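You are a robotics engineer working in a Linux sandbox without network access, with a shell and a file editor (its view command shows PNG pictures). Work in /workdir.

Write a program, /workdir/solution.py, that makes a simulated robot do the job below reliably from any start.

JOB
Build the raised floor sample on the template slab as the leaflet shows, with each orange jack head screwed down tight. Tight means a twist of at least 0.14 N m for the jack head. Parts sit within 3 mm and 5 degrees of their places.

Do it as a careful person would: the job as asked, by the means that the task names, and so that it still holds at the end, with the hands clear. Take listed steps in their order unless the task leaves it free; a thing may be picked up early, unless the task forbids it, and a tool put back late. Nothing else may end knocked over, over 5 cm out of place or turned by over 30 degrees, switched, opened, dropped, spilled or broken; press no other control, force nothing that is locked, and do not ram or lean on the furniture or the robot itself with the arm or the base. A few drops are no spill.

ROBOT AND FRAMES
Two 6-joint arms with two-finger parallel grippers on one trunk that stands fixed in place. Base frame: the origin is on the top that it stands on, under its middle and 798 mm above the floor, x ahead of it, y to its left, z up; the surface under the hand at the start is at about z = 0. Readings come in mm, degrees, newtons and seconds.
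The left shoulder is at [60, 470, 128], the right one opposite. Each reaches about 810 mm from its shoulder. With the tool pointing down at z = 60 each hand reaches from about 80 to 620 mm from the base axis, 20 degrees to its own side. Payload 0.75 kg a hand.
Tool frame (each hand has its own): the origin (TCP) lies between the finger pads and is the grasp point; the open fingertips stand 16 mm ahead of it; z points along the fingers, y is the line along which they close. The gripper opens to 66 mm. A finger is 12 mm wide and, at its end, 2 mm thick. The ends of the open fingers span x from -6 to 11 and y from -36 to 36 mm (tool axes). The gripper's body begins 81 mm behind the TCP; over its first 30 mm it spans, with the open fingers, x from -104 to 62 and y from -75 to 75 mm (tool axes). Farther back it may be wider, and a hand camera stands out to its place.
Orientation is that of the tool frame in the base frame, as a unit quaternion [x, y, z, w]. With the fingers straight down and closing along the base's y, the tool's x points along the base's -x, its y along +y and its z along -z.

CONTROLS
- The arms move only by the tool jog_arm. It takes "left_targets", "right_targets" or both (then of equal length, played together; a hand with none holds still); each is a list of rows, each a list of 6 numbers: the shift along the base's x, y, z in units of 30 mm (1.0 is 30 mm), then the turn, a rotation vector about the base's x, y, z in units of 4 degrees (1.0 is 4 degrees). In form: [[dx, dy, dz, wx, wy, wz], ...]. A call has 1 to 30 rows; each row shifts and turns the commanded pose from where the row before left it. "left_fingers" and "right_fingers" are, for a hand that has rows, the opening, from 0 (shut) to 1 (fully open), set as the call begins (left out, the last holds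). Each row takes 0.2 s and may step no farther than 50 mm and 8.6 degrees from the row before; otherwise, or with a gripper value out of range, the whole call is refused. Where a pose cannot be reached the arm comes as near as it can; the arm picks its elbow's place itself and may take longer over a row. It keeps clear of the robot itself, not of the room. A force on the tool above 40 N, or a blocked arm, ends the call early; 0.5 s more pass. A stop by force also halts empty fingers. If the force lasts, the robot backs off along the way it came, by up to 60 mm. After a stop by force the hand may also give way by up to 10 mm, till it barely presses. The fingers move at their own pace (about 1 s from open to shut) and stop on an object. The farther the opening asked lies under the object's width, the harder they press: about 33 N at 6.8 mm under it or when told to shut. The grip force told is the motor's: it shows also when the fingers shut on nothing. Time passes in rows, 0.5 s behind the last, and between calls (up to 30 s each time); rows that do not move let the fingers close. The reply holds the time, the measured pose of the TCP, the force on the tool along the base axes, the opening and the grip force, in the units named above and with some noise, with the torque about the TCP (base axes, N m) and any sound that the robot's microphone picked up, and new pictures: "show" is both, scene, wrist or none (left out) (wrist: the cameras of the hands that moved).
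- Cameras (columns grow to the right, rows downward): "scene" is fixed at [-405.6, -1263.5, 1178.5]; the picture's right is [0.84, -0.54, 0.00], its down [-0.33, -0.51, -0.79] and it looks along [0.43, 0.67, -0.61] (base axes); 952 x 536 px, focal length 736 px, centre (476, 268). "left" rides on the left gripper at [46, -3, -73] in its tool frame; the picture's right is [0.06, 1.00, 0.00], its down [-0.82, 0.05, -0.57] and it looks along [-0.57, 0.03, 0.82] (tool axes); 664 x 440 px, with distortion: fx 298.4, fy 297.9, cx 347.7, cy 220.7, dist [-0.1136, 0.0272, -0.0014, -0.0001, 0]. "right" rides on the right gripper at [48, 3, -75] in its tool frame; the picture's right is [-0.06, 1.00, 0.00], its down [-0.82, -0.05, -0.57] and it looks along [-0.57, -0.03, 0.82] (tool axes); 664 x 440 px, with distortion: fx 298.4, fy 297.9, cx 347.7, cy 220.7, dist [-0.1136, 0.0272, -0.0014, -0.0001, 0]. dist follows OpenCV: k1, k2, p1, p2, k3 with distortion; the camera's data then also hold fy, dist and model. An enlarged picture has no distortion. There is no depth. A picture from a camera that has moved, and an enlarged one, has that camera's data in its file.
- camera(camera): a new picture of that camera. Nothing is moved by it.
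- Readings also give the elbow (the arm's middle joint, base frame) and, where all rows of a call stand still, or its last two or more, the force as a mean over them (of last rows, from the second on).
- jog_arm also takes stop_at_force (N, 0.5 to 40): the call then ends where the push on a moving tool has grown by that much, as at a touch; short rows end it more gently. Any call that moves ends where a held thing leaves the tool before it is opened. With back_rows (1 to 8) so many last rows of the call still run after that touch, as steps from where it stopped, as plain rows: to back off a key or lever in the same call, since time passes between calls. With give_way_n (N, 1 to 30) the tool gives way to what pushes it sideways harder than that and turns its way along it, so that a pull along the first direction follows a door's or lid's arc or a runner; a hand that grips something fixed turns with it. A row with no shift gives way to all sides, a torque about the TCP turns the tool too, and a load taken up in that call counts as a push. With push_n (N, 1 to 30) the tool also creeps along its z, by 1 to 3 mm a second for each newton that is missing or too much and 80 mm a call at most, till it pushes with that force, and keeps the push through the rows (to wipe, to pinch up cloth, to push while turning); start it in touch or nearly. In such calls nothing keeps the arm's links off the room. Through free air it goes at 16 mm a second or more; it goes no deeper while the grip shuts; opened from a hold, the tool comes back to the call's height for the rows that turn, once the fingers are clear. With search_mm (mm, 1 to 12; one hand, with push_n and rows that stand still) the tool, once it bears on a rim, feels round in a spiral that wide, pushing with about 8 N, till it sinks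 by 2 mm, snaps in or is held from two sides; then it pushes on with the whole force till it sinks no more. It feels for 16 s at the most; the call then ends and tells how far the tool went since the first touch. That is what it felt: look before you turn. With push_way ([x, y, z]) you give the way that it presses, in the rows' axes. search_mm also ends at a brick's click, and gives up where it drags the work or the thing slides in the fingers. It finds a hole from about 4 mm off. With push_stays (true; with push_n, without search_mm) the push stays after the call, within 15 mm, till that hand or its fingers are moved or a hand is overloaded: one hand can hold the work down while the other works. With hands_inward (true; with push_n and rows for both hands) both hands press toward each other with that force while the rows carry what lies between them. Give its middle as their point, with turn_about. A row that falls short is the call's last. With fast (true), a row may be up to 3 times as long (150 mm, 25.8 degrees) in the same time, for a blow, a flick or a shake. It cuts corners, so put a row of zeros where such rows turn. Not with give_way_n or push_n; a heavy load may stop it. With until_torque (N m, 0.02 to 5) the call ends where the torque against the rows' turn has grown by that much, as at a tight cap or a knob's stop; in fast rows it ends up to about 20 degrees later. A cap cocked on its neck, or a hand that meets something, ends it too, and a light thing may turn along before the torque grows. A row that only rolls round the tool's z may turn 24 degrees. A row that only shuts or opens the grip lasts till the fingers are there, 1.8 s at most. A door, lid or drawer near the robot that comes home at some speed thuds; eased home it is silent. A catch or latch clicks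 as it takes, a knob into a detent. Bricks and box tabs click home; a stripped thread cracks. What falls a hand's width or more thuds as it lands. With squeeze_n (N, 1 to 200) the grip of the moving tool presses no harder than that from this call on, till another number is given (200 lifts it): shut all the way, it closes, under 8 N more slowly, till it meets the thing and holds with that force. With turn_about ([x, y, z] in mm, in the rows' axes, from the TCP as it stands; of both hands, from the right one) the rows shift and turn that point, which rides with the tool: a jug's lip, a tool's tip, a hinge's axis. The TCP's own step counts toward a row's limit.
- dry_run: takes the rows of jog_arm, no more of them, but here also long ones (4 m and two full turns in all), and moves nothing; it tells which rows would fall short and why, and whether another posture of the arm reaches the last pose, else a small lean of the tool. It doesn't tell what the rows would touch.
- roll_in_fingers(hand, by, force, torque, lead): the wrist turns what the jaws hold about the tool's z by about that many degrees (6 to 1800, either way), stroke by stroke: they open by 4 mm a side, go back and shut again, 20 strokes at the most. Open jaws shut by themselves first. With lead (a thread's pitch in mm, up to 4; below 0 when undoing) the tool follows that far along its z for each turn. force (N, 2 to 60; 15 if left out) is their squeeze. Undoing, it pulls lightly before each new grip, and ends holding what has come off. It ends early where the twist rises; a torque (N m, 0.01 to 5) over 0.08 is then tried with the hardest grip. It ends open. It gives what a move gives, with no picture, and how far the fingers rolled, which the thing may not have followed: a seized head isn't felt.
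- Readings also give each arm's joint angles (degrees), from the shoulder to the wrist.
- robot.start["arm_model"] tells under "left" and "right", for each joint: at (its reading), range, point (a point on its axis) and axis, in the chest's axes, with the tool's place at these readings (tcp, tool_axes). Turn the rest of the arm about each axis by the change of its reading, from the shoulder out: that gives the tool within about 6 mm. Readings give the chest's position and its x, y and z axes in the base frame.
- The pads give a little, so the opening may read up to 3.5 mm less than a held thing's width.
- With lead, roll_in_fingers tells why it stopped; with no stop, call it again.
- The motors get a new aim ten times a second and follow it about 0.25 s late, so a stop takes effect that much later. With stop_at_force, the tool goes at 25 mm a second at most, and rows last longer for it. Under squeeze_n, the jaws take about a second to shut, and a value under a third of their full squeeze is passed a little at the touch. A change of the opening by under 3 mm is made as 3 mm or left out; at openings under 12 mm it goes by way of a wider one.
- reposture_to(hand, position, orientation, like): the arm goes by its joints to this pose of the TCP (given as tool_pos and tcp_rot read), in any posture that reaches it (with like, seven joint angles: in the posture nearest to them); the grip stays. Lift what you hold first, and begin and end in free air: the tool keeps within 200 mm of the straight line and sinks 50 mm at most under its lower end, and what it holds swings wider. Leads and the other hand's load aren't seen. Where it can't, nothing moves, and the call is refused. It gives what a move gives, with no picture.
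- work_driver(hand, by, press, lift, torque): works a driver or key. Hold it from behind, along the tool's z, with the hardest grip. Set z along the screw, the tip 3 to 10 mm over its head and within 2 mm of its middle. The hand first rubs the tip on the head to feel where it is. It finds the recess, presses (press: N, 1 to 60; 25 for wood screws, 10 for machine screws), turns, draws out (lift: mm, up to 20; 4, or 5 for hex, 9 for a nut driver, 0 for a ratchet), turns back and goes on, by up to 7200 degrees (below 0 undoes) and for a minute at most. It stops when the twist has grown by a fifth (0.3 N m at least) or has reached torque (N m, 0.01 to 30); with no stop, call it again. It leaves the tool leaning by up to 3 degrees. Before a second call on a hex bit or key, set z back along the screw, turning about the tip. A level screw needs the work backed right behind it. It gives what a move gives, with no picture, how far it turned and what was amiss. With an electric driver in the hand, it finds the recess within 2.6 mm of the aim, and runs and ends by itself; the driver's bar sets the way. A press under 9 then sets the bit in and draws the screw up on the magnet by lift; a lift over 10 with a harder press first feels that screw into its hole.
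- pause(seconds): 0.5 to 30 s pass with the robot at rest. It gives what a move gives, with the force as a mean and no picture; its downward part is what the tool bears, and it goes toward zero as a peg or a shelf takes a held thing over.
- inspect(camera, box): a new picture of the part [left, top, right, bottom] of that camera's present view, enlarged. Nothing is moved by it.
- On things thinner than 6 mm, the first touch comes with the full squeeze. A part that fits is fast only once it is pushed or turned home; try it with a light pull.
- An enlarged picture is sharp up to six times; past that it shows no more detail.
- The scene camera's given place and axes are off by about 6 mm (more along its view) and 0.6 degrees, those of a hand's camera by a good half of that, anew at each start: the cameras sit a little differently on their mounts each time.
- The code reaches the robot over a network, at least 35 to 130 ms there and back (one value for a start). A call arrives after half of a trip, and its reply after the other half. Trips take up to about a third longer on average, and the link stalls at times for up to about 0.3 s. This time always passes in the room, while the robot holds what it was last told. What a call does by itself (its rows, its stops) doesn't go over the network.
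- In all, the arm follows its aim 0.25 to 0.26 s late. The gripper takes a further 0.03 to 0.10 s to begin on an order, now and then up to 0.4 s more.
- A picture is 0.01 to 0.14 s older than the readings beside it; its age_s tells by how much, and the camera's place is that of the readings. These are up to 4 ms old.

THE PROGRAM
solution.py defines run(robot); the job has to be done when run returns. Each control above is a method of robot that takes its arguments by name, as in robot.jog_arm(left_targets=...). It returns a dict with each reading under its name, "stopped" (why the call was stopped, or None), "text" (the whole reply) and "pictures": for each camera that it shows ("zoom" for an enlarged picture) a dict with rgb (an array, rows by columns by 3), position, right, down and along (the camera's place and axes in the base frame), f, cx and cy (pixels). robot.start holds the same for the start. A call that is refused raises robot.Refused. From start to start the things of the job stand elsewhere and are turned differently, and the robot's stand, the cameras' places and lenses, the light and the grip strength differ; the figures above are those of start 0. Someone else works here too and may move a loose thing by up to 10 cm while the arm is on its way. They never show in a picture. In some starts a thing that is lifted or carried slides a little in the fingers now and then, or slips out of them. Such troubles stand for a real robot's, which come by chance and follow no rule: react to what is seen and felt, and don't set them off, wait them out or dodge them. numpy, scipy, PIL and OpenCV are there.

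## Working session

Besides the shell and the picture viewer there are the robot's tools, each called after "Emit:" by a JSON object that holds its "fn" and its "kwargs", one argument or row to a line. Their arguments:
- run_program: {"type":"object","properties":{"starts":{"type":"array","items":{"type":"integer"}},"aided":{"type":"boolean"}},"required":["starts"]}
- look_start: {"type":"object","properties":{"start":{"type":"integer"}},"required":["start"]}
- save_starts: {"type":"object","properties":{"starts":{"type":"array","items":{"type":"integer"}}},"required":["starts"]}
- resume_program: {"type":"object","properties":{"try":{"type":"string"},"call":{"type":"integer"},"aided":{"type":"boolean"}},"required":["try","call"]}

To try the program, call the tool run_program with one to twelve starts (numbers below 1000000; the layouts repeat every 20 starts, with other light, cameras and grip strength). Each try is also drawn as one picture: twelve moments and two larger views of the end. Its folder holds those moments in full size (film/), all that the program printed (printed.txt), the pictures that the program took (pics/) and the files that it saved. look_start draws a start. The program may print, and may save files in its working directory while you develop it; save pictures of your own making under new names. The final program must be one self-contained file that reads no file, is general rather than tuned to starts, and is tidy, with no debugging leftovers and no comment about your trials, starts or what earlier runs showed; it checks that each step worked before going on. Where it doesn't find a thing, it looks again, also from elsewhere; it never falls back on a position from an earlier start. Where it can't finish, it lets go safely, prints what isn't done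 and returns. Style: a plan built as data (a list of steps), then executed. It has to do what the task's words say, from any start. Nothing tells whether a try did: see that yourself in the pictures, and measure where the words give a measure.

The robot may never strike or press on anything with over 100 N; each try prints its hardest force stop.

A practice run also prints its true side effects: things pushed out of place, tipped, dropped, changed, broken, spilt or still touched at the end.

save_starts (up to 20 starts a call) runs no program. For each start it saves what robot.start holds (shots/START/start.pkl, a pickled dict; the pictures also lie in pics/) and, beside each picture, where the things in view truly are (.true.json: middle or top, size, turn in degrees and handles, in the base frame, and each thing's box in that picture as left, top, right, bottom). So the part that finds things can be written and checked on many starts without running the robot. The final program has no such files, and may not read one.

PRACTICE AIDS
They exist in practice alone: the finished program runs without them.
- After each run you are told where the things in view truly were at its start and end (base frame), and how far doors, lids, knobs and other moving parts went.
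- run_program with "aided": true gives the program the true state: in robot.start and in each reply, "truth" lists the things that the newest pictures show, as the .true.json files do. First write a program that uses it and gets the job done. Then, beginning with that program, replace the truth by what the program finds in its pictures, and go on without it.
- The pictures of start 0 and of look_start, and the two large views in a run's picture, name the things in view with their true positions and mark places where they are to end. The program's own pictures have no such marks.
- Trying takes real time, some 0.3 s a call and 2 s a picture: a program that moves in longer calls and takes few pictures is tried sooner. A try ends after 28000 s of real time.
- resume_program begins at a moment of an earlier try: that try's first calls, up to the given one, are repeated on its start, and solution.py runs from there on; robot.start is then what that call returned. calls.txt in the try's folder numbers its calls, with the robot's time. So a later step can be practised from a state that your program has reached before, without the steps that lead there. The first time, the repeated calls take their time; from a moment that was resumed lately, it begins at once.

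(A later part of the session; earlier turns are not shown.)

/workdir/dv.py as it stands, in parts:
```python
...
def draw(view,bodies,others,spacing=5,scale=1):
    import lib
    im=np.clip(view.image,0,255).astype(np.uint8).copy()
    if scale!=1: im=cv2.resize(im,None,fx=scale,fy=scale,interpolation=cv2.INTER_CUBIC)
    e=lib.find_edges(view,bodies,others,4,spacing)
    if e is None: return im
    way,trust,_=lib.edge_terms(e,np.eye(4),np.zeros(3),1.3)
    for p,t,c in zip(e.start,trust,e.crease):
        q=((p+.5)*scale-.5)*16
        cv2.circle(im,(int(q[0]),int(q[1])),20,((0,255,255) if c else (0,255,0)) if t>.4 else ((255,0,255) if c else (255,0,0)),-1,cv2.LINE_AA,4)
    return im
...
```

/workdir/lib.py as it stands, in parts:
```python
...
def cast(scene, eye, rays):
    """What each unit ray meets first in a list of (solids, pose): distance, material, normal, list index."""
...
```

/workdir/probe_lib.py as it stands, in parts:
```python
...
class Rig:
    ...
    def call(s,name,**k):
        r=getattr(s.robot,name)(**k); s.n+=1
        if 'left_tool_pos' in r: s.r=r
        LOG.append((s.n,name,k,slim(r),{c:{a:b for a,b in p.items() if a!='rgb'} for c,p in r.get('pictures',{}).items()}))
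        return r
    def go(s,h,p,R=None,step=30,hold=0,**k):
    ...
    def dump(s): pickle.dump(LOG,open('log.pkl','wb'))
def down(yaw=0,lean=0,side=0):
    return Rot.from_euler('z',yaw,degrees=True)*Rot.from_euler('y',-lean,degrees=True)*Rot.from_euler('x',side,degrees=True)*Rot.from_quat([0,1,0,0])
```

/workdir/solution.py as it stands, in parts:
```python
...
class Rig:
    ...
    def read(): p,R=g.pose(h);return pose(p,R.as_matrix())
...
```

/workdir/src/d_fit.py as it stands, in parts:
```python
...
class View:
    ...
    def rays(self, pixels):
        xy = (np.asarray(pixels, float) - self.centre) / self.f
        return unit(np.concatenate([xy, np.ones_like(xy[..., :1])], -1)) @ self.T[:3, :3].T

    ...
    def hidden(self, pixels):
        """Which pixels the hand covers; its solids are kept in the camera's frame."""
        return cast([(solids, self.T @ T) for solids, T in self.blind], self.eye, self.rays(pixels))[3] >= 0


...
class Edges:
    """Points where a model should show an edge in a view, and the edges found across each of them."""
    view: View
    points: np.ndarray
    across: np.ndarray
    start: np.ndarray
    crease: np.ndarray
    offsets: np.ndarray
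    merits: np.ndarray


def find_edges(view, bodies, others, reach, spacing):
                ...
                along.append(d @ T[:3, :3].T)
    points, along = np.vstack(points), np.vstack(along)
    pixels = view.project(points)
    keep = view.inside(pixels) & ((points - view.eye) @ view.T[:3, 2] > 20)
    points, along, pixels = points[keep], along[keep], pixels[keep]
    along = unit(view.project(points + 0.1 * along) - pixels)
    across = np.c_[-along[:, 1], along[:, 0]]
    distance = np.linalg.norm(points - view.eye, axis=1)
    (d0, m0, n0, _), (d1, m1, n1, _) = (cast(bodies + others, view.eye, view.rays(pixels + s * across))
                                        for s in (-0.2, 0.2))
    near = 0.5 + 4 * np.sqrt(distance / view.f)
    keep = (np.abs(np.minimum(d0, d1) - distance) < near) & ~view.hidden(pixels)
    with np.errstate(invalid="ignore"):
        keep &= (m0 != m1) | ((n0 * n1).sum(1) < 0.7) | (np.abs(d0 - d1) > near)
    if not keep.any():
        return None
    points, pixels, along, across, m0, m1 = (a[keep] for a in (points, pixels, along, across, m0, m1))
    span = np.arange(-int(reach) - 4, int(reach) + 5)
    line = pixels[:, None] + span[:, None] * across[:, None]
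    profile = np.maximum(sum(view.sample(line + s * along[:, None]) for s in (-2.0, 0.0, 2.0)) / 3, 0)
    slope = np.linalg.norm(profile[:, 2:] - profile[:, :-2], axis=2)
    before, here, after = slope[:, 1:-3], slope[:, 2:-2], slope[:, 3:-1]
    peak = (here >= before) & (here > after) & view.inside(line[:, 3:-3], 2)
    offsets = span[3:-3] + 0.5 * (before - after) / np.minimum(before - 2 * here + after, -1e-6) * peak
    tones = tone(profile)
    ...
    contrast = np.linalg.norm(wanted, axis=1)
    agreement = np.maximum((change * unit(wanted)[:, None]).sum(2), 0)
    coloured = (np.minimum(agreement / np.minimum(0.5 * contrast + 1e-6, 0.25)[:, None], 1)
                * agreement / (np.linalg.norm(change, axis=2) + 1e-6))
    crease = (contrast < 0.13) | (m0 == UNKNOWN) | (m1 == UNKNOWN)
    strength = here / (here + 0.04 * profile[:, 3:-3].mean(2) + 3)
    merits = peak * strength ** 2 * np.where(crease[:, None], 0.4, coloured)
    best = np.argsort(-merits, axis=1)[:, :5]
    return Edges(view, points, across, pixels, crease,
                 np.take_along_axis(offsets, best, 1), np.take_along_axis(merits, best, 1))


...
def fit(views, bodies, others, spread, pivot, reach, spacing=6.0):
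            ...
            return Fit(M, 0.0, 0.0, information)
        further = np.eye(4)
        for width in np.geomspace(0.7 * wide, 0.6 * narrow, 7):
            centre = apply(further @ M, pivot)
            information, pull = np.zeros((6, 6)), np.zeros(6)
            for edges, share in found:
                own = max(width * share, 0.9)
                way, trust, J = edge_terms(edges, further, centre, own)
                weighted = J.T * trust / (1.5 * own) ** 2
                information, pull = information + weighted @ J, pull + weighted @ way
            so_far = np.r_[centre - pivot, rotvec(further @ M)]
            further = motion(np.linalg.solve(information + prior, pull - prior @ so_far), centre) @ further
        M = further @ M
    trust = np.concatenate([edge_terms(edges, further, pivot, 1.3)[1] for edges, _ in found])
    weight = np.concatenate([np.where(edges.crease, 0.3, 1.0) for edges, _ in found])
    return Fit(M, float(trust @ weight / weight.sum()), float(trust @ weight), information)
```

Emit:
{"fn": "run_program", "kwargs": {
  "starts": [0]
}}

```text
start 0: the program ran to its end; ended at 133 s after 67 calls; force stops 0; side effects: none; picture: runs/005_start0/film.png
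truly, at the start (base frame, mm): jack foot middle [501.0, 271.0, 29.0], turned -16.0 degrees; jack foot middle [371.0, -293.0, 29.0], turned 107.0 degrees; jack foot middle [328.0, 334.0, 29.0], turned 144.0 degrees; jack foot middle [309.0, -379.0, 29.0], turned 102.0 degrees; pine batten middle [350.0, -225.0, 31.0], turned 0.0 degrees; drilled floorboard middle [530.0, -140.0, 17.0], turned 0.0 degrees; pine batten middle [306.0, 175.0, 31.0], turned 168.0 degrees; drilled floorboard middle [530.0, 80.0, 17.0], turned 0.0 degrees; jack head middle [425.0, 424.0, 26.0], turned 64.0 degrees; jack head middle [459.0, -486.0, 25.0], turned 178.0 degrees; jack head middle [310.0, 476.0, 26.0], turned 69.0 degrees; jack head middle [493.0, -314.0, 35.0], turned 106.0 degrees; template slab middle [345.0, -30.0, 22.0], turned -90.0 degrees; teal work board middle [495.0, -30.0, 5.0], turned -90.0 degrees; leaflet middle [684.0, -30.0, 142.0], turned -90.0 degrees
truly, at the end (base frame, mm): jack foot middle [501.0, 271.0, 29.0], turned -16.0 degrees; jack foot middle [371.0, -293.0, 29.0], turned 107.0 degrees; jack foot middle [328.0, 334.0, 29.0], turned 144.0 degrees; jack foot middle [309.0, -379.0, 29.0], turned 102.0 degrees; pine batten middle [350.0, -225.0, 31.0], turned 0.0 degrees; drilled floorboard middle [530.0, -140.0, 17.0], turned 0.0 degrees; pine batten middle [306.0, 175.0, 31.0], turned 168.0 degrees; drilled floorboard middle [530.0, 80.0, 17.0], turned 0.0 degrees; jack head middle [425.0, 424.0, 26.0], turned 64.0 degrees; jack head middle [459.0, -486.0, 25.0], turned 178.0 degrees; jack head middle [310.0, 476.0, 26.0], turned 69.0 degrees; jack head middle [493.0, -314.0, 35.0], turned 106.0 degrees; template slab middle [345.0, -30.0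, 22.0], turned -90.0 degrees; teal work board middle [495.0, -30.0, 5.0], turned -90.0 degrees
jnt [-2.7  -1.6  -3.2  -0.46  0.34  0.11] q [ 0.13 -0.11  0.81 -0.08 -0.13  0.02] lag [ 0.2   0.71 -1.66  0.2   1.02 -0.22]
ILC
ilc [-1.6  -0.9   5.5  -0.06 -0.83  0.12] q [ 0.4  -1.15  0.08 -0.57  0.43  0.49] lag [-0.4   1.15 -0.08  0.57 -0.43 -0.49]
ilc [ 0.8  -0.1  -0.2  -0.15 -0.07 -0.13] q [ 0.    0.14 -0.11 -0.17 -0.    0.2 ] lag [-0.39  1.03  0.    0.74 -0.41 -0.69]
ilc [-0.5   0.   -0.1   0.    0.    0.12] q [ 0.06 -0.07  0.09  0.   -0.02 -0.07] lag [-0.45  1.1  -0.09  0.74 -0.38 -0.63]
ilc [-0.4  -0.3   0.1   0.04  0.11  0.12] q [-0.07 -0.06  0.04  0.1   0.08 -0.23] lag [-0.38  1.15 -0.13  0.64 -0.47 -0.4 ]
ilc [ 0.4  -0.2  -0.2   0.11 -0.04 -0.24] q [-0.12 -0.01  0.05  0.07 -0.14  0.09] lag [-0.26  1.16 -0.18  0.57 -0.33 -0.49]
wait [ 0.5   0.   -0.9   0.04  0.11 -0.24] q [-0.12  0.18 -0.01  0.1  -0.11  0.08] lag [-0.26  0.97 -0.12  0.54 -0.36 -0.48]
wait [ 0.4  -0.1  -1.2   0.04  0.11 -0.24] q [-0.12  0.18  0.06  0.1  -0.17  0.08] lag [-0.26  0.97 -0.18  0.54 -0.29 -0.48]
wait [ 0.3  -0.2  -1.4   0.04  0.11 -0.24] q [-0.13  0.17  0.11  0.1  -0.21  0.07] lag [-0.25  0.98 -0.24  0.54 -0.25 -0.47]
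dither
dit [-0.9  -1.7   2.4  -0.3  -0.5  -0.39] q [ 0.2  -0.64  0.18 -0.58  0.23  0.8 ] lag [-0.2   0.64 -0.18  0.58 -0.23 -0.8 ]
dit [ 0.   -0.1  -0.7   0.    0.    0.38] q [-0.02  0.04  0.1   0.   -0.14 -0.39] lag [-0.18  0.6  -0.28  0.58 -0.09 -0.41]
dit [-0.2  -0.6  -0.2  -0.22  0.08 -0.13] q [ 0.02  0.04 -0.   -0.14  0.15  0.2 ] lag [-0.2   0.56 -0.28  0.72 -0.24 -0.61]
dit [ 0.2  -0.3  -0.4   0.    0.    0.01] q [-0.07  0.03  0.05  0.   -0.08 -0.08] lag [-0.13  0.53 -0.33  0.72 -0.16 -0.53]
joint
jnt [-0.2  -1.4   0.3  -0.48 -0.31  0.01] q [ 0.19 -0.19  0.14 -0.62  0.07  0.41] lag [-0.07  0.79 -0.49  0.57 -0.47 -0.61]
jnt [-0.1  -0.1   1.   -0.19 -0.18  0.01] q [ 0.17 -0.12 -0.08 -0.27  0.16  0.26] lag [-0.24  0.91 -0.77  0.84 -0.29 -0.87]
jnt [ 0.2   1.3   1.2   0.14 -0.29  0.23] q [ 0.22 -0.13 -0.11 -0.06 -0.08  0.02] lag [-0.46  1.03 -0.26  0.91 -0.32 -0.88]
jnt [ 1.4  -3.4  -1.1  -0.44 -0.21  0.01] q [-0.37 -0.01  0.24 -0.52 -0.14 -0.19] lag [-0.09  1.05  0.01  0.15 -0.13  0.21]
jnt [ 1.   -0.3   0.7  -0.41 -0.46  0.23] q [ 0.25 -0.02 -0.12 -0.65  0.01  0.26] lag [ 0.23  0.01 -0.73  0.6  -0.35 -0.06]
jnt [-2.1  -0.9  -0.3  -0.22  0.08  0.01] q [ 0.18 -0.27  0.34 -0.14  0.11  0.22] lag [-0.06  0.24 -0.09  0.74 -0.31 -0.42]
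jnt [ 0.6  -2.1   0.9  -0.71 -0.6   0.48] q [ 0.23 -0.25  0.09 -0.99  0.09  0.11] lag [-0.29  0.85 -0.94  0.55 -0.18 -0.54]
```

```bash
cd /workdir; head -45 runs/005_start0/printed.txt
```

```text
1 left cmd [250. 420. 280.] err [ 2.8 -0.1  7.6] [-0.5 -0.2  0.2] F [2.1, -0.7, 1.0] w 66.0 None
ILC
ilc [ 0.3  -1.8   4.7   0.56 -0.32 -0.34] q [-0.19 -0.9   0.36  0.04 -0.1   0.14] lag [ 0.19  0.9  -0.36 -0.04  0.1  -0.14]
ilc [-1.2   0.1  -0.5  -0.06  0.22  0.13] q [ 0.07  0.03  0.05  0.16  0.08 -0.1 ] lag [ 0.11  0.88 -0.43 -0.2   0.03 -0.04]
ilc [-0.4   1.2  -0.2  -0.06  0.22  0.13] q [ 0.06  0.26 -0.33  0.16  0.24 -0.11] lag [ 0.05  0.62 -0.09 -0.36 -0.22  0.07]
ilc [-0.8   0.4  -0.6  -0.09  0.33  0.27] q [ 0.01  0.18 -0.13  0.24  0.21 -0.33] lag [ 0.04  0.44  0.04 -0.6  -0.43  0.4 ]
ilc [ 0.   -0.2  -1.5  -0.22 -0.06  0.02] q [ 0.07  0.15  0.09 -0.18 -0.08  0.1 ] lag [-0.03  0.29 -0.04 -0.42 -0.35  0.3 ]
wait [-0.1  -0.3  -1.8  -0.22 -0.06  0.02] q [ 0.07  0.14  0.16 -0.18 -0.15  0.11] lag [-0.03  0.3  -0.11 -0.42 -0.29  0.29]
wait [ 0.1  -0.5  -2.1  -0.22 -0.06  0.02] q [ 0.03  0.15  0.21 -0.18 -0.2   0.07] lag [ 0.01  0.3  -0.17 -0.42 -0.23  0.33]
wait [-0.1  -0.9  -2.6  -0.25  0.05 -0.09] q [-0.01  0.15  0.31 -0.1  -0.22  0.11] lag [ 0.05  0.29 -0.26 -0.5  -0.22  0.29]
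dither
dit [-1.   -1.9  -1.8  -0.06  0.22  0.13] q [-0.1  -0.18  0.61  0.16 -0.27 -0.28] lag [ 0.1   0.18 -0.61 -0.16  0.27  0.28]
dit [-0.6  -0.8  -2.2  -0.17  0.19  0.13] q [-0.02  0.1   0.3   0.07 -0.15 -0.17] lag [ 0.13  0.08 -0.91 -0.23  0.42  0.45]
dit [ 0.8   1.4   3.5   0.42 -0.24 -0.2 ] q [ 0.   -0.2  -0.4   0.03  0.12  0.2 ] lag [ 0.13  0.28 -0.51 -0.26  0.29  0.25]
dit [ 0.   -1.   -1.7  -0.14  0.08 -0.09] q [-0.07  0.05  0.28 -0.01 -0.16  0.02] lag [ 0.2   0.24 -0.79 -0.25  0.45  0.23]
joint
jnt [-1.7   0.6  -1.3   0.03 -0.11  0.38] q [ 0.28 -0.06  0.34 -0.08 -0.37 -0.07] lag [ 0.2  -0.54 -1.19 -0.47  0.21  0.27]
jnt [-0.4   2.1   1.6   0.31 -0.27  0.49] q [ 0.23 -0.07 -0.22 -0.06 -0.12 -0.24] lag [-0.11  0.01 -0.97 -0.32  0.12  0.16]
jnt [-0.9  -1.9  -2.7  -0.14  0.08 -0.09] q [-0.04 -0.12  0.72 -0.01 -0.43  0.06] lag [-0.08  0.72 -0.47 -0.35  0.11  0.14]
jnt [-0.7  -1.5  -2.2  -0.11 -0.03  0.13] q [ 0.01 -0.12  0.62 -0.09 -0.42 -0.09] lag [ 0.26  0.85 -1.47 -0.22  0.42  0.15]
jnt [ 1.    0.6   1.1   0.31 -0.27  0.16] q [-0.04 -0.13 -0.03 -0.06 -0.25 -0.18] lag [ 0.35  0.98 -1.43 -0.33  0.66  0.09]
jnt [-2.6  -1.2  -1.9  -0.67  0.29  0.27] q [ 0.27  0.13  0.2  -0.12  0.4   0.04] lag [ 0.21  0.85 -0.54 -0.24  0.27  0.16]
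jnt [-1.2   0.9  -1.2   0.06 -0.22  0.27] q [ 0.28 -0.02  0.27 -0.16 -0.42  0.06] lag [-0.16 -0.58 -1.12 -0.26  0.02 -0.02]
ILC
ilc [-1.2  -1.5   3.1   0.46 -0.34  0.11] q [-0.06 -0.93  0.93  0.08 -0.56 -0.19] lag [ 0.06  0.93 -0.93 -0.08  0.56  0.19]
ilc [0.5  0.4  0.6  0.   0.11 0.11] q [-0.04  0.18 -0.41  0.08  0.31 -0.17] lag [ 0.1   0.76 -0.54 -0.16  0.27  0.35]
ilc [ 0.2  -0.9  -2.3  -0.34  0.11 -0.57] q [-0.03  0.21  0.09 -0.16  0.02  0.57] lag [ 0.12  0.55 -0.63  0.    0.25 -0.22]
ilc [ 0.1  -0.2  -2.5  -0.11  0.   -0.11] q [ 0.01  0.13  0.27 -0.08 -0.32  0.14] lag [ 0.12  0.42 -0.9   0.08  0.56 -0.36]
ilc [-0.8  -0.2  -1.2  -0.23  0.23  0.  ] q [0.05 0.13 0.02 0.   0.18 0.05] lag [ 0.07  0.29 -0.92  0.08  0.39 -0.4 ]
wait [-0.8  -0.2  -1.3  -0.23  0.23  0.  ] q [0.05 0.13 0.03 0.   0.16 0.05] lag [ 0.07  0.28 -0.93  0.08  0.41 -0.4 ]
wait [-0.8  -0.2  -1.4  -0.23  0.23  0.  ] q [0.05 0.14 0.04 0.   0.14 0.05] lag [ 0.07  0.28 -0.95  0.08  0.42 -0.4 ]
wait [-0.9  -0.2  -1.5  -0.34  0.23  0.11] q [ 0.09  0.19 -0.02 -0.08  0.24 -0.01] lag [ 0.02  0.23 -0.89  0.16  0.33 -0.34]
dither
dit [-1.2  -1.6  -5.4  -0.23  0.11  0.11] q [ 0.   -0.05  1.13 -0.08 -0.83 -0.1 ] lag [-0.    0.05 -1.13  0.08  0.83  0.1 ]
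dit [-0.1   0.5   0.9   0.11  0.   -0.46] q [ 0.02 -0.03 -0.12  0.08  0.07  0.46] lag [-0.02  0.08 -1.    0.    0.76 -0.36]
dit [ 0.7  -1.    0.    0.11 -0.11  0.34] q [-0.14 -0.17  0.27  0.   -0.27 -0.49] lag [ 0.12  0.24 -1.27 -0.    1.03  0.12]
dit [-0.2  -0.9  -1.9  -0.23  0.11  0.  ] q [-0.02  0.08  0.24 -0.08 -0.07 -0.01] lag [ 0.15  0.16 -1.51  0.08  1.1   0.14]
joint
jnt [-1.3   2.4  -5.3  -0.11  0.11  0.46] q [ 0.31  0.47  0.25  0.   -0.56 -0.15] lag [ 0.17 -1.07 -1.1  -0.3   0.29  0.11]
jnt [-0.5   2.3  -0.1   0.11 -0.34  0.11] q [ 0.3   0.03 -0.04 -0.17 -0.32  0.21] lag [-0.18 -1.11 -1.06 -0.13  0.32 -0.01]
jnt [ 0.   -2.   -4.   -0.23  0.    0.23] q [-0.1  -0.04  0.84 -0.16 -0.64 -0.3 ] lag [-0.08  0.08 -1.18  0.11  0.96  0.1 ]
jnt [-4.1  -1.5  -2.7  -0.57  0.57  0.11] q [ 0.22 -0.15  0.77  0.    0.19  0.1 ] lag [ 0.26  0.1  -1.62  0.11  0.77  0.1 ]
jnt [ 1.5   3.1   0.6   0.57 -0.8   0.11] q [ 0.2  -0.05 -0.03 -0.17 -0.89  0.11] lag [-0.08  0.65 -1.59 -0.13  0.49 -0.01]
jnt [ 0.5   0.   -2.7   0.11 -0.34 -0.11] q [ 0.03 -0.07  0.64 -0.16 -0.89  0.17] lag [-0.1   0.02 -0.97  0.11  0.89 -0.06]
jnt [-2.7  -1.6  -3.2  -0.46  0.34  0.11] q [ 0.13 -0.11  0.81 -0.08 -0.13  0.02] lag [ 0.2   0.71 -1.66  0.2   1.02 -0.22]
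```

```bash
cd /workdir
python3 - <<'E'
s=open('/workdir/src/d_fit.py').read()
old=s[s.index("    (d0, m0, n0, _), (d1, m1, n1, _) ="):s.index("    if not keep.any():")]
new='''    sides = [cast(bodies + others, view.eye, view.rays(pixels + s * across)) for s in (-0.2, 0.2, -2.5, 2.5)]
    (d0, m0, n0, _), (d1, m1, n1, _) = sides[:2]
    near = 0.5 + 4 * np.sqrt(distance / view.f)
    keep = (np.abs(np.minimum(d0, d1) - distance) < near) & ~view.hidden(pixels)
    with np.errstate(invalid="ignore"):
        keep &= (m0 != m1) | ((n0 * n1).sum(1) < 0.7) | (np.abs(d0 - d1) > near)
    alone = np.all([(a[1] == b[1]) & ((a[2] * b[2]).sum(1) > 0.5) for a, b in zip(sides[:2], sides[2:])], axis=0)
'''
s=s.replace(old,new)
s=s.replace("points, pixels, along, across, m0, m1 = (a[keep] for a in (points, pixels, along, across, m0, m1))","points, pixels, along, across, m0, m1, alone = (a[keep] for a in (points, pixels, along, across, m0, m1, alone))")
s=s.replace("    return Edges(view, points, across, pixels, crease,\n","    return Edges(view, points, across, pixels, np.where(crease, 0.4, 1.0) * np.where(alone, 1.0, 0.15),\n")
s=s.replace("    crease: np.ndarray\n","    worth: np.ndarray\n")
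s=s.replace("weighted = J.T * trust / (1.5 * own) ** 2","weighted = J.T * trust * edges.worth / (1.5 * own) ** 2")
s=s.replace("np.concatenate([np.where(edges.crease, 0.3, 1.0) for edges, _ in found])","np.concatenate([edges.worth for edges, _ in found])")
open('/workdir/src/d_fit.py','w').write(s)
s=open('/workdir/dv.py').read()
s=s.replace("zip(e.start,trust,e.crease)","zip(e.start,trust,e.worth<.5)")
open('/workdir/dv.py','w').write(s)
E
cat probe_lib.py > solution.py; cat >> solution.py <<'E'
def run(robot):
    g=Rig(robot)
    c=[t for t in robot.start['truth'] if t['name']=='template slab'][0]['centre'][1]
    g.go('left',[250,380,300],down(-20))
    for h,s in(('right',-1),('left',1)):
        for p,yaw,lean in (((270,c+s*170,200),-s*50,0),((330,c+s*130,130),-s*90,8),((400,c+s*170,150),-s*125,10),((290,c+s*120,130),0,15),((230,c+s*150,130),-s*45,15)):
            g.go(h,p,down(yaw,lean),hold=1,step=45)
            g.call('inspect',camera=h,box=[40,0,624,388])
            if yaw==-s*90: g.call('inspect',camera=h,box=[190,80,500,286])
        for p,yaw,lean in (((270,s*330,330),0,0),((400,s*330,300),0,-5),((380,s*430,330),-s*90,-8)):
            g.go(h,p,down(yaw,lean),hold=1,step=45)
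            g.call('inspect',camera=h,box=[0,0,664,440])
        g.go(h,[250,s*400,300],down(),step=45)
    g.dump()
E
```

```text
(no output)
```

Emit:
{"fn": "run_program", "kwargs": {
  "starts": [7,10,2,11],
  "aided": true
}}

```text
start 7: the program ran to its end; ended at 46 s after 37 calls; force stops 0; side effects: none; picture: runs/006_start7/film.png
truly, at the start (base frame, mm): jack foot middle [512.0, 427.0, 29.0], turned 123.0 degrees; jack foot middle [523.0, -278.0, 29.0], turned -99.0 degrees; jack foot middle [298.0, 321.0, 29.0], turned 149.0 degrees; jack foot middle [281.0, -255.0, 29.0], turned 25.0 degrees; pine batten middle [350.0, -175.0, 31.0], turned 0.0 degrees; drilled floorboard middle [530.0, -90.0, 17.0], turned 0.0 degrees; pine batten middle [350.0, 215.0, 31.0], turned 0.0 degrees; drilled floorboard middle [530.0, 130.0, 17.0], turned 0.0 degrees; jack head middle [312.0, 423.0, 35.0], turned 37.0 degrees; jack head middle [417.0, -258.0, 35.0], turned -177.0 degrees; jack head middle [496.0, 305.0, 35.0], turned -145.0 degrees; jack head middle [328.0, -403.0, 35.0], turned 123.0 degrees; template slab middle [345.0, 20.0, 22.0], turned -90.0 degrees; teal work board middle [495.0, 20.0, 5.0], turned -90.0 degrees; leaflet middle [684.0, 20.0, 142.0], turned -90.0 degrees
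truly, at the end (base frame, mm): jack foot middle [512.0, 427.0, 29.0], turned 123.0 degrees; jack foot middle [523.0, -278.0, 29.0], turned -99.0 degrees; jack foot middle [298.0, 321.0, 29.0], turned 149.0 degrees; jack foot middle [281.0, -255.0, 29.0], turned 25.0 degrees; pine batten middle [350.0, -175.0, 31.0], turned 0.0 degrees; drilled floorboard middle [530.0, -90.0, 17.0], turned 0.0 degrees; pine batten middle [350.0, 215.0, 31.0], turned 0.0 degrees; drilled floorboard middle [530.0, 130.0, 17.0], turned 0.0 degrees; jack head middle [312.0, 423.0, 35.0], turned 37.0 degrees; jack head middle [417.0, -258.0, 35.0], turned -177.0 degrees; jack head middle [496.0, 305.0, 35.0], turned -145.0 degrees; jack head middle [328.0, -403.0, 35.0], turned 123.0 degrees
1 left cmd [250. 380. 300.] err [ 1.9 -3.2  3.5] [-0.5 -0.  -0.1] F [2.3, -1.2, 2.5] w 66.0 None
2 right cmd [ 270. -150.  200.] err [ 1.8 -0.1 -2. ] [-0.6  1.  -0.2] F [3.6, 4.3, 1.3] w 66.0 None
4 right cmd [ 330. -110.  130.] err [-3.8 -3.  -0.9] [-0.5  1.8  0.2] F [-2.8, -3.2, 0.3] w 66.0 None
7 right cmd [ 400. -150.  150.] err [-2.1 -1.6 -1.2] [-0.8  1.9  0. ] F [-3.3, -3.2, -0.9] w 66.0 None
9 right cmd [ 290. -100.  130.] err [-1.2 -3.4  1. ] [ 0.2 -0.1  0.5] F [-1.2, -3.4, -0.7] w 66.0 None
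11 right cmd [ 230. -130.  130.] err [-0.5 -0.8 -2.2] [-0.5  0.7 -0.2] F [1.8, 3.3, -0.1] w 66.0 None
13 right cmd [ 270. -330.  330.] err [1.4 0.5 4. ] [ 0.2 -0.3  0.1] F [-1.5, -1.4, -2.2] w 66.0 None
15 right cmd [ 400. -330.  300.] err [0.8 0.9 2.7] [ 0.2  0.2 -0.4] F [-3.7, -1.2, -3.8] w 66.0 None
17 right cmd [ 380. -430.  330.] err [3.8 2.8 0.3] [ 0.4  2.3 -0.3] F [4.3, 1.3, 3.7] w 66.0 None
19 right cmd [ 250. -400.  300.] err [ 2.  -0.3  6.2] [ 0.5  0.3 -0.2] F [2.1, 0.5, 1.7] w 66.0 None
20 left cmd [270. 190. 200.] err [-1.4  4.   1.7] [0.1 0.6 0.3] F [-1.5, 3.3, -1.3] w 66.0 None
22 left cmd [330. 150. 130.] err [-3.9  3.3  0.2] [ 0.3  1.4 -0.2] F [-2.7, 1.4, 0.9] w 66.0 None
25 left cmd [400. 190. 150.] err [-3.4  0.2  1. ] [0.4 1.6 0. ] F [-3.9, 2.6, -1.4] w 66.0 None
27 left cmd [290. 140. 130.] err [-1.7  3.1  1.4] [ 0.1 -0.2 -0.2] F [-0.7, 2.1, -0.7] w 66.0 None
29 left cmd [230. 170. 130.] err [-0.1  1.4 -0.2] [0.4 0.5 0.3] F [1.4, -2.5, 0.2] w 66.0 None
31 left cmd [270. 330. 330.] err [-0.3 -1.7  2.7] [-0.1 -0.2 -0.2] F [-2.3, 0.8, -2.8] w 66.0 None
33 left cmd [400. 330. 300.] err [-1.2 -1.5  2.2] [-0.3 -0.1  0.1] F [-2.9, 1.9, -2.7] w 66.0 None
35 left cmd [380. 430. 330.] err [ 2.3 -1.8  0.1] [-0.4  1.9  0.1] F [3.7, -1.4, 2.0] w 66.0 None
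37 left cmd [250. 400. 300.] err [1.3 0.3 4.9] [-0.1  0.2  0. ] F [1.6, -0.5, 2.0] w 66.0 None

start 10: the program ran to its end; ended at 48 s after 37 calls; force stops 0; side effects: none; picture: runs/006_start10/film.png
truly, at the start (base frame, mm): jack foot middle [491.0, 258.0, 29.0], turned -35.0 degrees; jack foot middle [433.0, -375.0, 29.0], turned -37.0 degrees; jack foot middle [499.0, 379.0, 29.0], turned -54.0 degrees; jack foot middle [269.0, -333.0, 29.0], turned 180.0 degrees; pine batten middle [350.0, -225.0, 31.0], turned 0.0 degrees; drilled floorboard middle [530.0, -140.0, 17.0], turned 0.0 degrees; pine batten middle [350.0, 165.0, 31.0], turned 0.0 degrees; drilled floorboard middle [530.0, 80.0, 17.0], turned 0.0 degrees; jack head middle [302.0, 272.0, 35.0], turned 39.0 degrees; jack head middle [409.0, -490.0, 25.0], turned -36.0 degrees; jack head middle [367.0, 471.0, 26.0], turned 166.0 degrees; jack head middle [291.0, -452.0, 35.0], turned 25.0 degrees; template slab middle [345.0, -30.0, 22.0], turned -90.0 degrees; teal work board middle [495.0, -30.0, 5.0], turned -90.0 degrees; leaflet middle [684.0, -30.0, 142.0], turned -90.0 degrees
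truly, at the end (base frame, mm): jack foot middle [491.0, 258.0, 29.0], turned -35.0 degrees; jack foot middle [433.0, -375.0, 29.0], turned -37.0 degrees; jack foot middle [499.0, 379.0, 29.0], turned -54.0 degrees; jack foot middle [269.0, -333.0, 29.0], turned 180.0 degrees; pine batten middle [350.0, -225.0, 31.0], turned 0.0 degrees; drilled floorboard middle [530.0, -140.0, 17.0], turned 0.0 degrees; pine batten middle [350.0, 165.0, 31.0], turned 0.0 degrees; drilled floorboard middle [530.0, 80.0, 17.0], turned 0.0 degrees; jack head middle [302.0, 272.0, 35.0], turned 39.0 degrees; jack head middle [409.0, -490.0, 25.0], turned -36.0 degrees; jack head middle [367.0, 471.0, 26.0], turned 166.0 degrees; jack head middle [291.0, -452.0, 35.0], turned 25.0 degrees
1 left cmd [250. 380. 300.] err [1.6 1.5 7.4] [-0.8  0.   0.2] F [1.2, -1.6, 1.6] w 66.1 None
2 right cmd [ 270. -200.  200.] err [ 1.4 -0.2 -3.7] [-0.1  1.  -0.5] F [1.8, 3.0, 0.4] w 66.1 None
4 right cmd [ 330. -160.  130.] err [-4.  -3.1 -0.7] [-0.3  1.7  0.2] F [-3.5, -2.0, 0.3] w 66.1 None
7 right cmd [ 400. -200.  150.] err [-3.7 -2.6 -1.8] [-0.4  1.6 -0.2] F [-4.2, -1.8, -1.3] w 66.1 None
9 right cmd [ 290. -150.  130.] err [-2.2 -4.3 -1.3] [-0.3 -0.2  0.2] F [-1.7, -3.2, -0.7] w 66.1 None
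11 right cmd [ 230. -180.  130.] err [ 0.4 -1.9 -2. ] [-0.1  0.5 -0.5] F [1.5, 3.2, -0.2] w 66.1 None
13 right cmd [ 270. -330.  330.] err [-2.8 -0.3  0.4] [ 0.2 -0.3  0.3] F [-1.8, -1.1, -2.1] w 66.1 None
15 right cmd [ 400. -330.  300.] err [-1.6  0.8  1.2] [ 0.3  0.  -0.1] F [-3.8, -1.4, -3.8] w 66.1 None
17 right cmd [ 380. -430.  330.] err [ 3.1  1.3 -1.4] [ 0.4  1.9 -0.4] F [4.0, 0.8, 3.4] w 66.1 None
19 right cmd [ 250. -400.  300.] err [ 1.2 -1.6  3.7] [0.3 0.2 0. ] F [3.0, 0.1, 2.9] w 66.1 None
20 left cmd [270. 140. 200.] err [-1.9  4.9  5.3] [-0.3  0.8  0.2] F [-1.9, 2.4, -0.5] w 66.1 None
22 left cmd [330. 100. 130.] err [-5.6  4.3  4.2] [ 0.6  1.5 -0.5] F [-2.7, 2.4, -0.8] w 66.1 None
25 left cmd [400. 140. 150.] err [-3.3  3.4  1.5] [ 0.9  1.8 -0. ] F [-2.9, 2.8, -1.3] w 66.1 None
27 left cmd [290.  90. 130.] err [-3.5  5.3  4.2] [-0.1  0.1 -0.4] F [-1.5, 3.1, -0.9] w 66.1 None
29 left cmd [230. 120. 130.] err [-0.5  2.9  0. ] [0.5 0.7 0.1] F [1.6, -3.8, 0.1] w 66.1 None
31 left cmd [270. 330. 330.] err [-2.3  1.9  4.1] [-0.2 -0.1 -0.5] F [-2.0, 0.8, -2.8] w 66.1 None
33 left cmd [400. 330. 300.] err [-2.   2.3  5.6] [-0.3 -0.2 -0.1] F [-2.5, 0.8, -3.2] w 66.1 None
35 left cmd [380. 430. 330.] err [ 1.3 -0.5  1.5] [-0.4  2.3  0.2] F [4.0, -0.8, 3.3] w 66.1 None
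37 left cmd [250. 400. 300.] err [-0.2  1.4  6. ] [-0.5  0.2  0. ] F [1.7, -1.0, 2.1] w 66.1 None

start 2: the program ran to its end; ended at 47 s after 37 calls; force stops 0; side effects: none; picture: runs/006_start2/film.png
truly, at the start (base frame, mm): jack foot middle [377.0, 240.0, 29.0], turned -52.0 degrees; jack foot middle [395.0, -367.0, 29.0], turned -179.0 degrees; jack foot middle [386.0, 331.0, 29.0], turned 101.0 degrees; jack foot middle [524.0, -315.0, 29.0], turned 152.0 degrees; pine batten middle [350.0, -225.0, 31.0], turned 0.0 degrees; drilled floorboard middle [530.0, -140.0, 17.0], turned 0.0 degrees; pine batten middle [350.0, 165.0, 31.0], turned 0.0 degrees; drilled floorboard middle [527.0, 165.0, 17.0], turned 7.0 degrees; jack head middle [513.0, 338.0, 35.0], turned -93.0 degrees; jack head middle [489.0, -457.0, 35.0], turned -89.0 degrees; jack head middle [282.0, 371.0, 35.0], turned 136.0 degrees; jack head middle [316.0, -371.0, 35.0], turned 169.0 degrees; template slab middle [345.0, -30.0, 22.0], turned -90.0 degrees; teal work board middle [495.0, -30.0, 5.0], turned -90.0 degrees; leaflet middle [684.0, -30.0, 142.0], turned -90.0 degrees
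truly, at the end (base frame, mm): jack foot middle [377.0, 240.0, 29.0], turned -52.0 degrees; jack foot middle [395.0, -367.0, 29.0], turned -179.0 degrees; jack foot middle [386.0, 331.0, 29.0], turned 101.0 degrees; jack foot middle [524.0, -315.0, 29.0], turned 152.0 degrees; pine batten middle [350.0, -225.0, 31.0], turned 0.0 degrees; drilled floorboard middle [530.0, -140.0, 17.0], turned 0.0 degrees; pine batten middle [350.0, 165.0, 31.0], turned 0.0 degrees; drilled floorboard middle [527.0, 165.0, 17.0], turned 7.0 degrees; jack head middle [513.0, 338.0, 35.0], turned -93.0 degrees; jack head middle [489.0, -457.0, 35.0], turned -89.0 degrees; jack head middle [282.0, 371.0, 35.0], turned 136.0 degrees; jack head middle [316.0, -371.0, 35.0], turned 169.0 degrees
1 left cmd [250. 380. 300.] err [ 0.5 -1.8  5.9] [-0.8  0.1 -0. ] F [2.6, -0.7, 1.1] w 66.1 None
2 right cmd [ 270. -200.  200.] err [ 2.4 -0.7 -4.9] [-0.1  1.1 -0.5] F [2.5, 3.8, 1.3] w 66.1 None
4 right cmd [ 330. -160.  130.] err [-3.1 -4.6 -2.1] [-0.5  1.5 -0.1] F [-3.7, -3.3, -0.6] w 66.1 None
7 right cmd [ 400. -200.  150.] err [-3.7 -2.8 -1.7] [-0.4  1.6 -0.2] F [-4.3, -2.1, -0.4] w 66.1 None
9 right cmd [ 290. -150.  130.] err [-2.  -5.4 -1.4] [ 0.1 -0.1  0.2] F [-1.8, -2.8, -0.1] w 66.1 None
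11 right cmd [ 230. -180.  130.] err [-0.1 -2.2 -2.9] [-0.3  0.6 -0.2] F [2.4, 4.1, 0.2] w 66.1 None
13 right cmd [ 270. -330.  330.] err [-2.5 -0.7  1.4] [ 0.3 -0.1  0.2] F [-2.4, -0.9, -2.7] w 66.1 None
15 right cmd [ 400. -330.  300.] err [-4.3 -0.6 -1.6] [-0.   0.3 -0.1] F [-3.7, -0.5, -1.7] w 66.1 None
17 right cmd [ 380. -430.  330.] err [ 1.2  1.2 -2. ] [ 0.3  1.8 -0.4] F [3.8, 0.6, 3.2] w 66.1 None
19 right cmd [ 250. -400.  300.] err [ 1.1 -0.7  3.2] [ 0.1  0.2 -0.1] F [2.2, 0.6, 2.5] w 66.1 None
20 left cmd [270. 140. 200.] err [-3.   3.   1.7] [0.  1.1 0.1] F [-2.8, 3.2, -2.0] w 66.1 None
22 left cmd [330. 100. 130.] err [-3.7  4.5  1.9] [0.6 1.7 0.1] F [-2.8, 3.1, -0.4] w 66.1 None
25 left cmd [400. 140. 150.] err [-1.6  3.8  1.7] [1.  1.9 0.1] F [-4.4, 2.9, -0.8] w 66.1 None
27 left cmd [290.  90. 130.] err [-1.   4.5  2.2] [ 0.   0.1 -0.1] F [-1.5, 4.0, -2.2] w 66.1 None
29 left cmd [230. 120. 130.] err [0.2 1.4 0.9] [0.4 0.5 0.1] F [1.0, -4.4, 0.5] w 66.1 None
31 left cmd [270. 330. 330.] err [ 1.5 -1.1  3.5] [ 0.1  0.2 -0.2] F [-1.2, 0.7, -2.5] w 66.1 None
33 left cmd [400. 330. 300.] err [ 1.2 -0.6  4.6] [-0.3 -0.1  0.4] F [-3.6, 1.6, -3.9] w 66.1 None
35 left cmd [380. 430. 330.] err [ 3.9 -1.4  1.9] [-0.4  2.4  0.3] F [4.5, -0.3, 3.4] w 66.1 None
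37 left cmd [250. 400. 300.] err [1.7 1.4 7.3] [-0.6  0.3 -0.2] F [1.0, 0.3, 3.3] w 66.1 None

start 11: the program ran to its end; ended at 47 s after 37 calls; force stops 0; side effects: none; picture: runs/006_start11/film.png
truly, at the start (base frame, mm): jack foot middle [370.0, 439.0, 25.0], turned 57.0 degrees; jack foot middle [480.0, -332.0, 29.0], turned 12.0 degrees; jack foot middle [529.0, 281.0, 29.0], turned 112.0 degrees; jack foot middle [306.0, -307.0, 29.0], turned 154.0 degrees; pine batten middle [350.0, -225.0, 31.0], turned 0.0 degrees; drilled floorboard middle [530.0, -140.0, 17.0], turned 0.0 degrees; pine batten middle [350.0, 165.0, 31.0], turned 0.0 degrees; drilled floorboard middle [530.0, 80.0, 17.0], turned 0.0 degrees; jack head middle [492.0, 396.0, 35.0], turned 20.0 degrees; jack head middle [450.0, -447.0, 35.0], turned 65.0 degrees; jack head middle [293.0, 298.0, 35.0], turned 81.0 degrees; jack head middle [330.0, -451.0, 35.0], turned 60.0 degrees; template slab middle [345.0, -30.0, 22.0], turned -90.0 degrees; teal work board middle [495.0, -30.0, 5.0], turned -90.0 degrees; leaflet middle [684.0, -30.0, 142.0], turned -90.0 degrees
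truly, at the end (base frame, mm): jack foot middle [370.0, 439.0, 25.0], turned 57.0 degrees; jack foot middle [480.0, -332.0, 29.0], turned 12.0 degrees; jack foot middle [529.0, 281.0, 29.0], turned 112.0 degrees; jack foot middle [306.0, -307.0, 29.0], turned 154.0 degrees; pine batten middle [350.0, -225.0, 31.0], turned 0.0 degrees; drilled floorboard middle [530.0, -140.0, 17.0], turned 0.0 degrees; pine batten middle [350.0, 165.0, 31.0], turned 0.0 degrees; drilled floorboard middle [530.0, 80.0, 17.0], turned 0.0 degrees; jack head middle [492.0, 396.0, 35.0], turned 20.0 degrees; jack head middle [450.0, -447.0, 35.0], turned 65.0 degrees; jack head middle [293.0, 298.0, 35.0], turned 81.0 degrees; jack head middle [330.0, -451.0, 35.0], turned 60.0 degrees
1 left cmd [250. 380. 300.] err [ 3.6 -0.8  5. ] [-0.7  0.1  0.3] F [2.6, -1.0, 2.1] w 66.0 None
2 right cmd [ 270. -200.  200.] err [ 2.4 -0.4 -0.5] [-0.2  1.3 -0.6] F [3.4, 3.9, 0.8] w 66.0 None
4 right cmd [ 330. -160.  130.] err [-5.5 -2.5  0.3] [-0.5  1.6  0. ] F [-3.2, -2.4, -0.8] w 66.0 None
7 right cmd [ 400. -200.  150.] err [-2.4 -4.2 -1.1] [-0.6  1.7  0. ] F [-1.9, -2.6, -1.0] w 66.0 None
9 right cmd [ 290. -150.  130.] err [-2.7 -5.7  1.1] [-0.1 -0.1  0.5] F [-1.5, -3.3, -0.7] w 66.0 None
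11 right cmd [ 230. -180.  130.] err [-1.1 -2.1  1.1] [-0.2  0.6 -0.2] F [2.5, 2.9, 0.1] w 66.0 None
13 right cmd [ 270. -330.  330.] err [-1.1 -2.3 -0.8] [ 0.2 -0.2  0.3] F [-0.7, -1.7, -2.7] w 66.0 None
15 right cmd [ 400. -330.  300.] err [-0.3 -0.8  3.1] [0.3 0.  0.1] F [-3.8, -1.3, -2.8] w 66.0 None
17 right cmd [ 380. -430.  330.] err [2.  1.6 0.1] [ 0.6  2.  -0.2] F [4.1, 0.8, 2.9] w 66.0 None
19 right cmd [ 250. -400.  300.] err [0.8 0.5 5. ] [ 0.5  0.3 -0.1] F [2.2, 0.5, 1.4] w 66.0 None
20 left cmd [270. 140. 200.] err [-4.5  5.1  4.4] [-0.1  0.8  0.1] F [-1.5, 2.2, -0.9] w 66.0 None
22 left cmd [330. 100. 130.] err [-4.5  4.7  0.5] [0.6 1.7 0.1] F [-2.9, 4.4, 0.2] w 66.0 None
25 left cmd [400. 140. 150.] err [-3.   3.1  0.2] [0.7 1.5 0.3] F [-4.7, 2.4, -1.5] w 66.0 None
27 left cmd [290.  90. 130.] err [-1.3  4.1  1.2] [-0.1 -0.2 -0. ] F [-0.7, 2.1, 0.2] w 66.0 None
29 left cmd [230. 120. 130.] err [-1.1  0.8 -0.6] [0.5 0.7 0.2] F [2.1, -4.3, 0.3] w 66.0 None
31 left cmd [270. 330. 330.] err [0.4 0.7 2.3] [-0.1  0.1  0.1] F [-0.9, 0.0, -3.2] w 66.0 None
33 left cmd [400. 330. 300.] err [-2.   5.5  4.4] [-0.3  0.   0.2] F [-3.8, 1.6, -3.0] w 66.0 None
35 left cmd [380. 430. 330.] err [ 1.1 -1.6  2.5] [-0.7  1.9  0.2] F [3.1, -0.3, 1.5] w 66.0 None
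37 left cmd [250. 400. 300.] err [ 0.9 -0.1  7.2] [-0.5  0.3  0. ] F [2.7, 0.1, 3.4] w 66.0 None
```

```bash
cd /workdir; ls runs
```

```text
002_start1
003_start0
004_start0
005_start0
006_start10
006_start11
006_start2
006_start7
```

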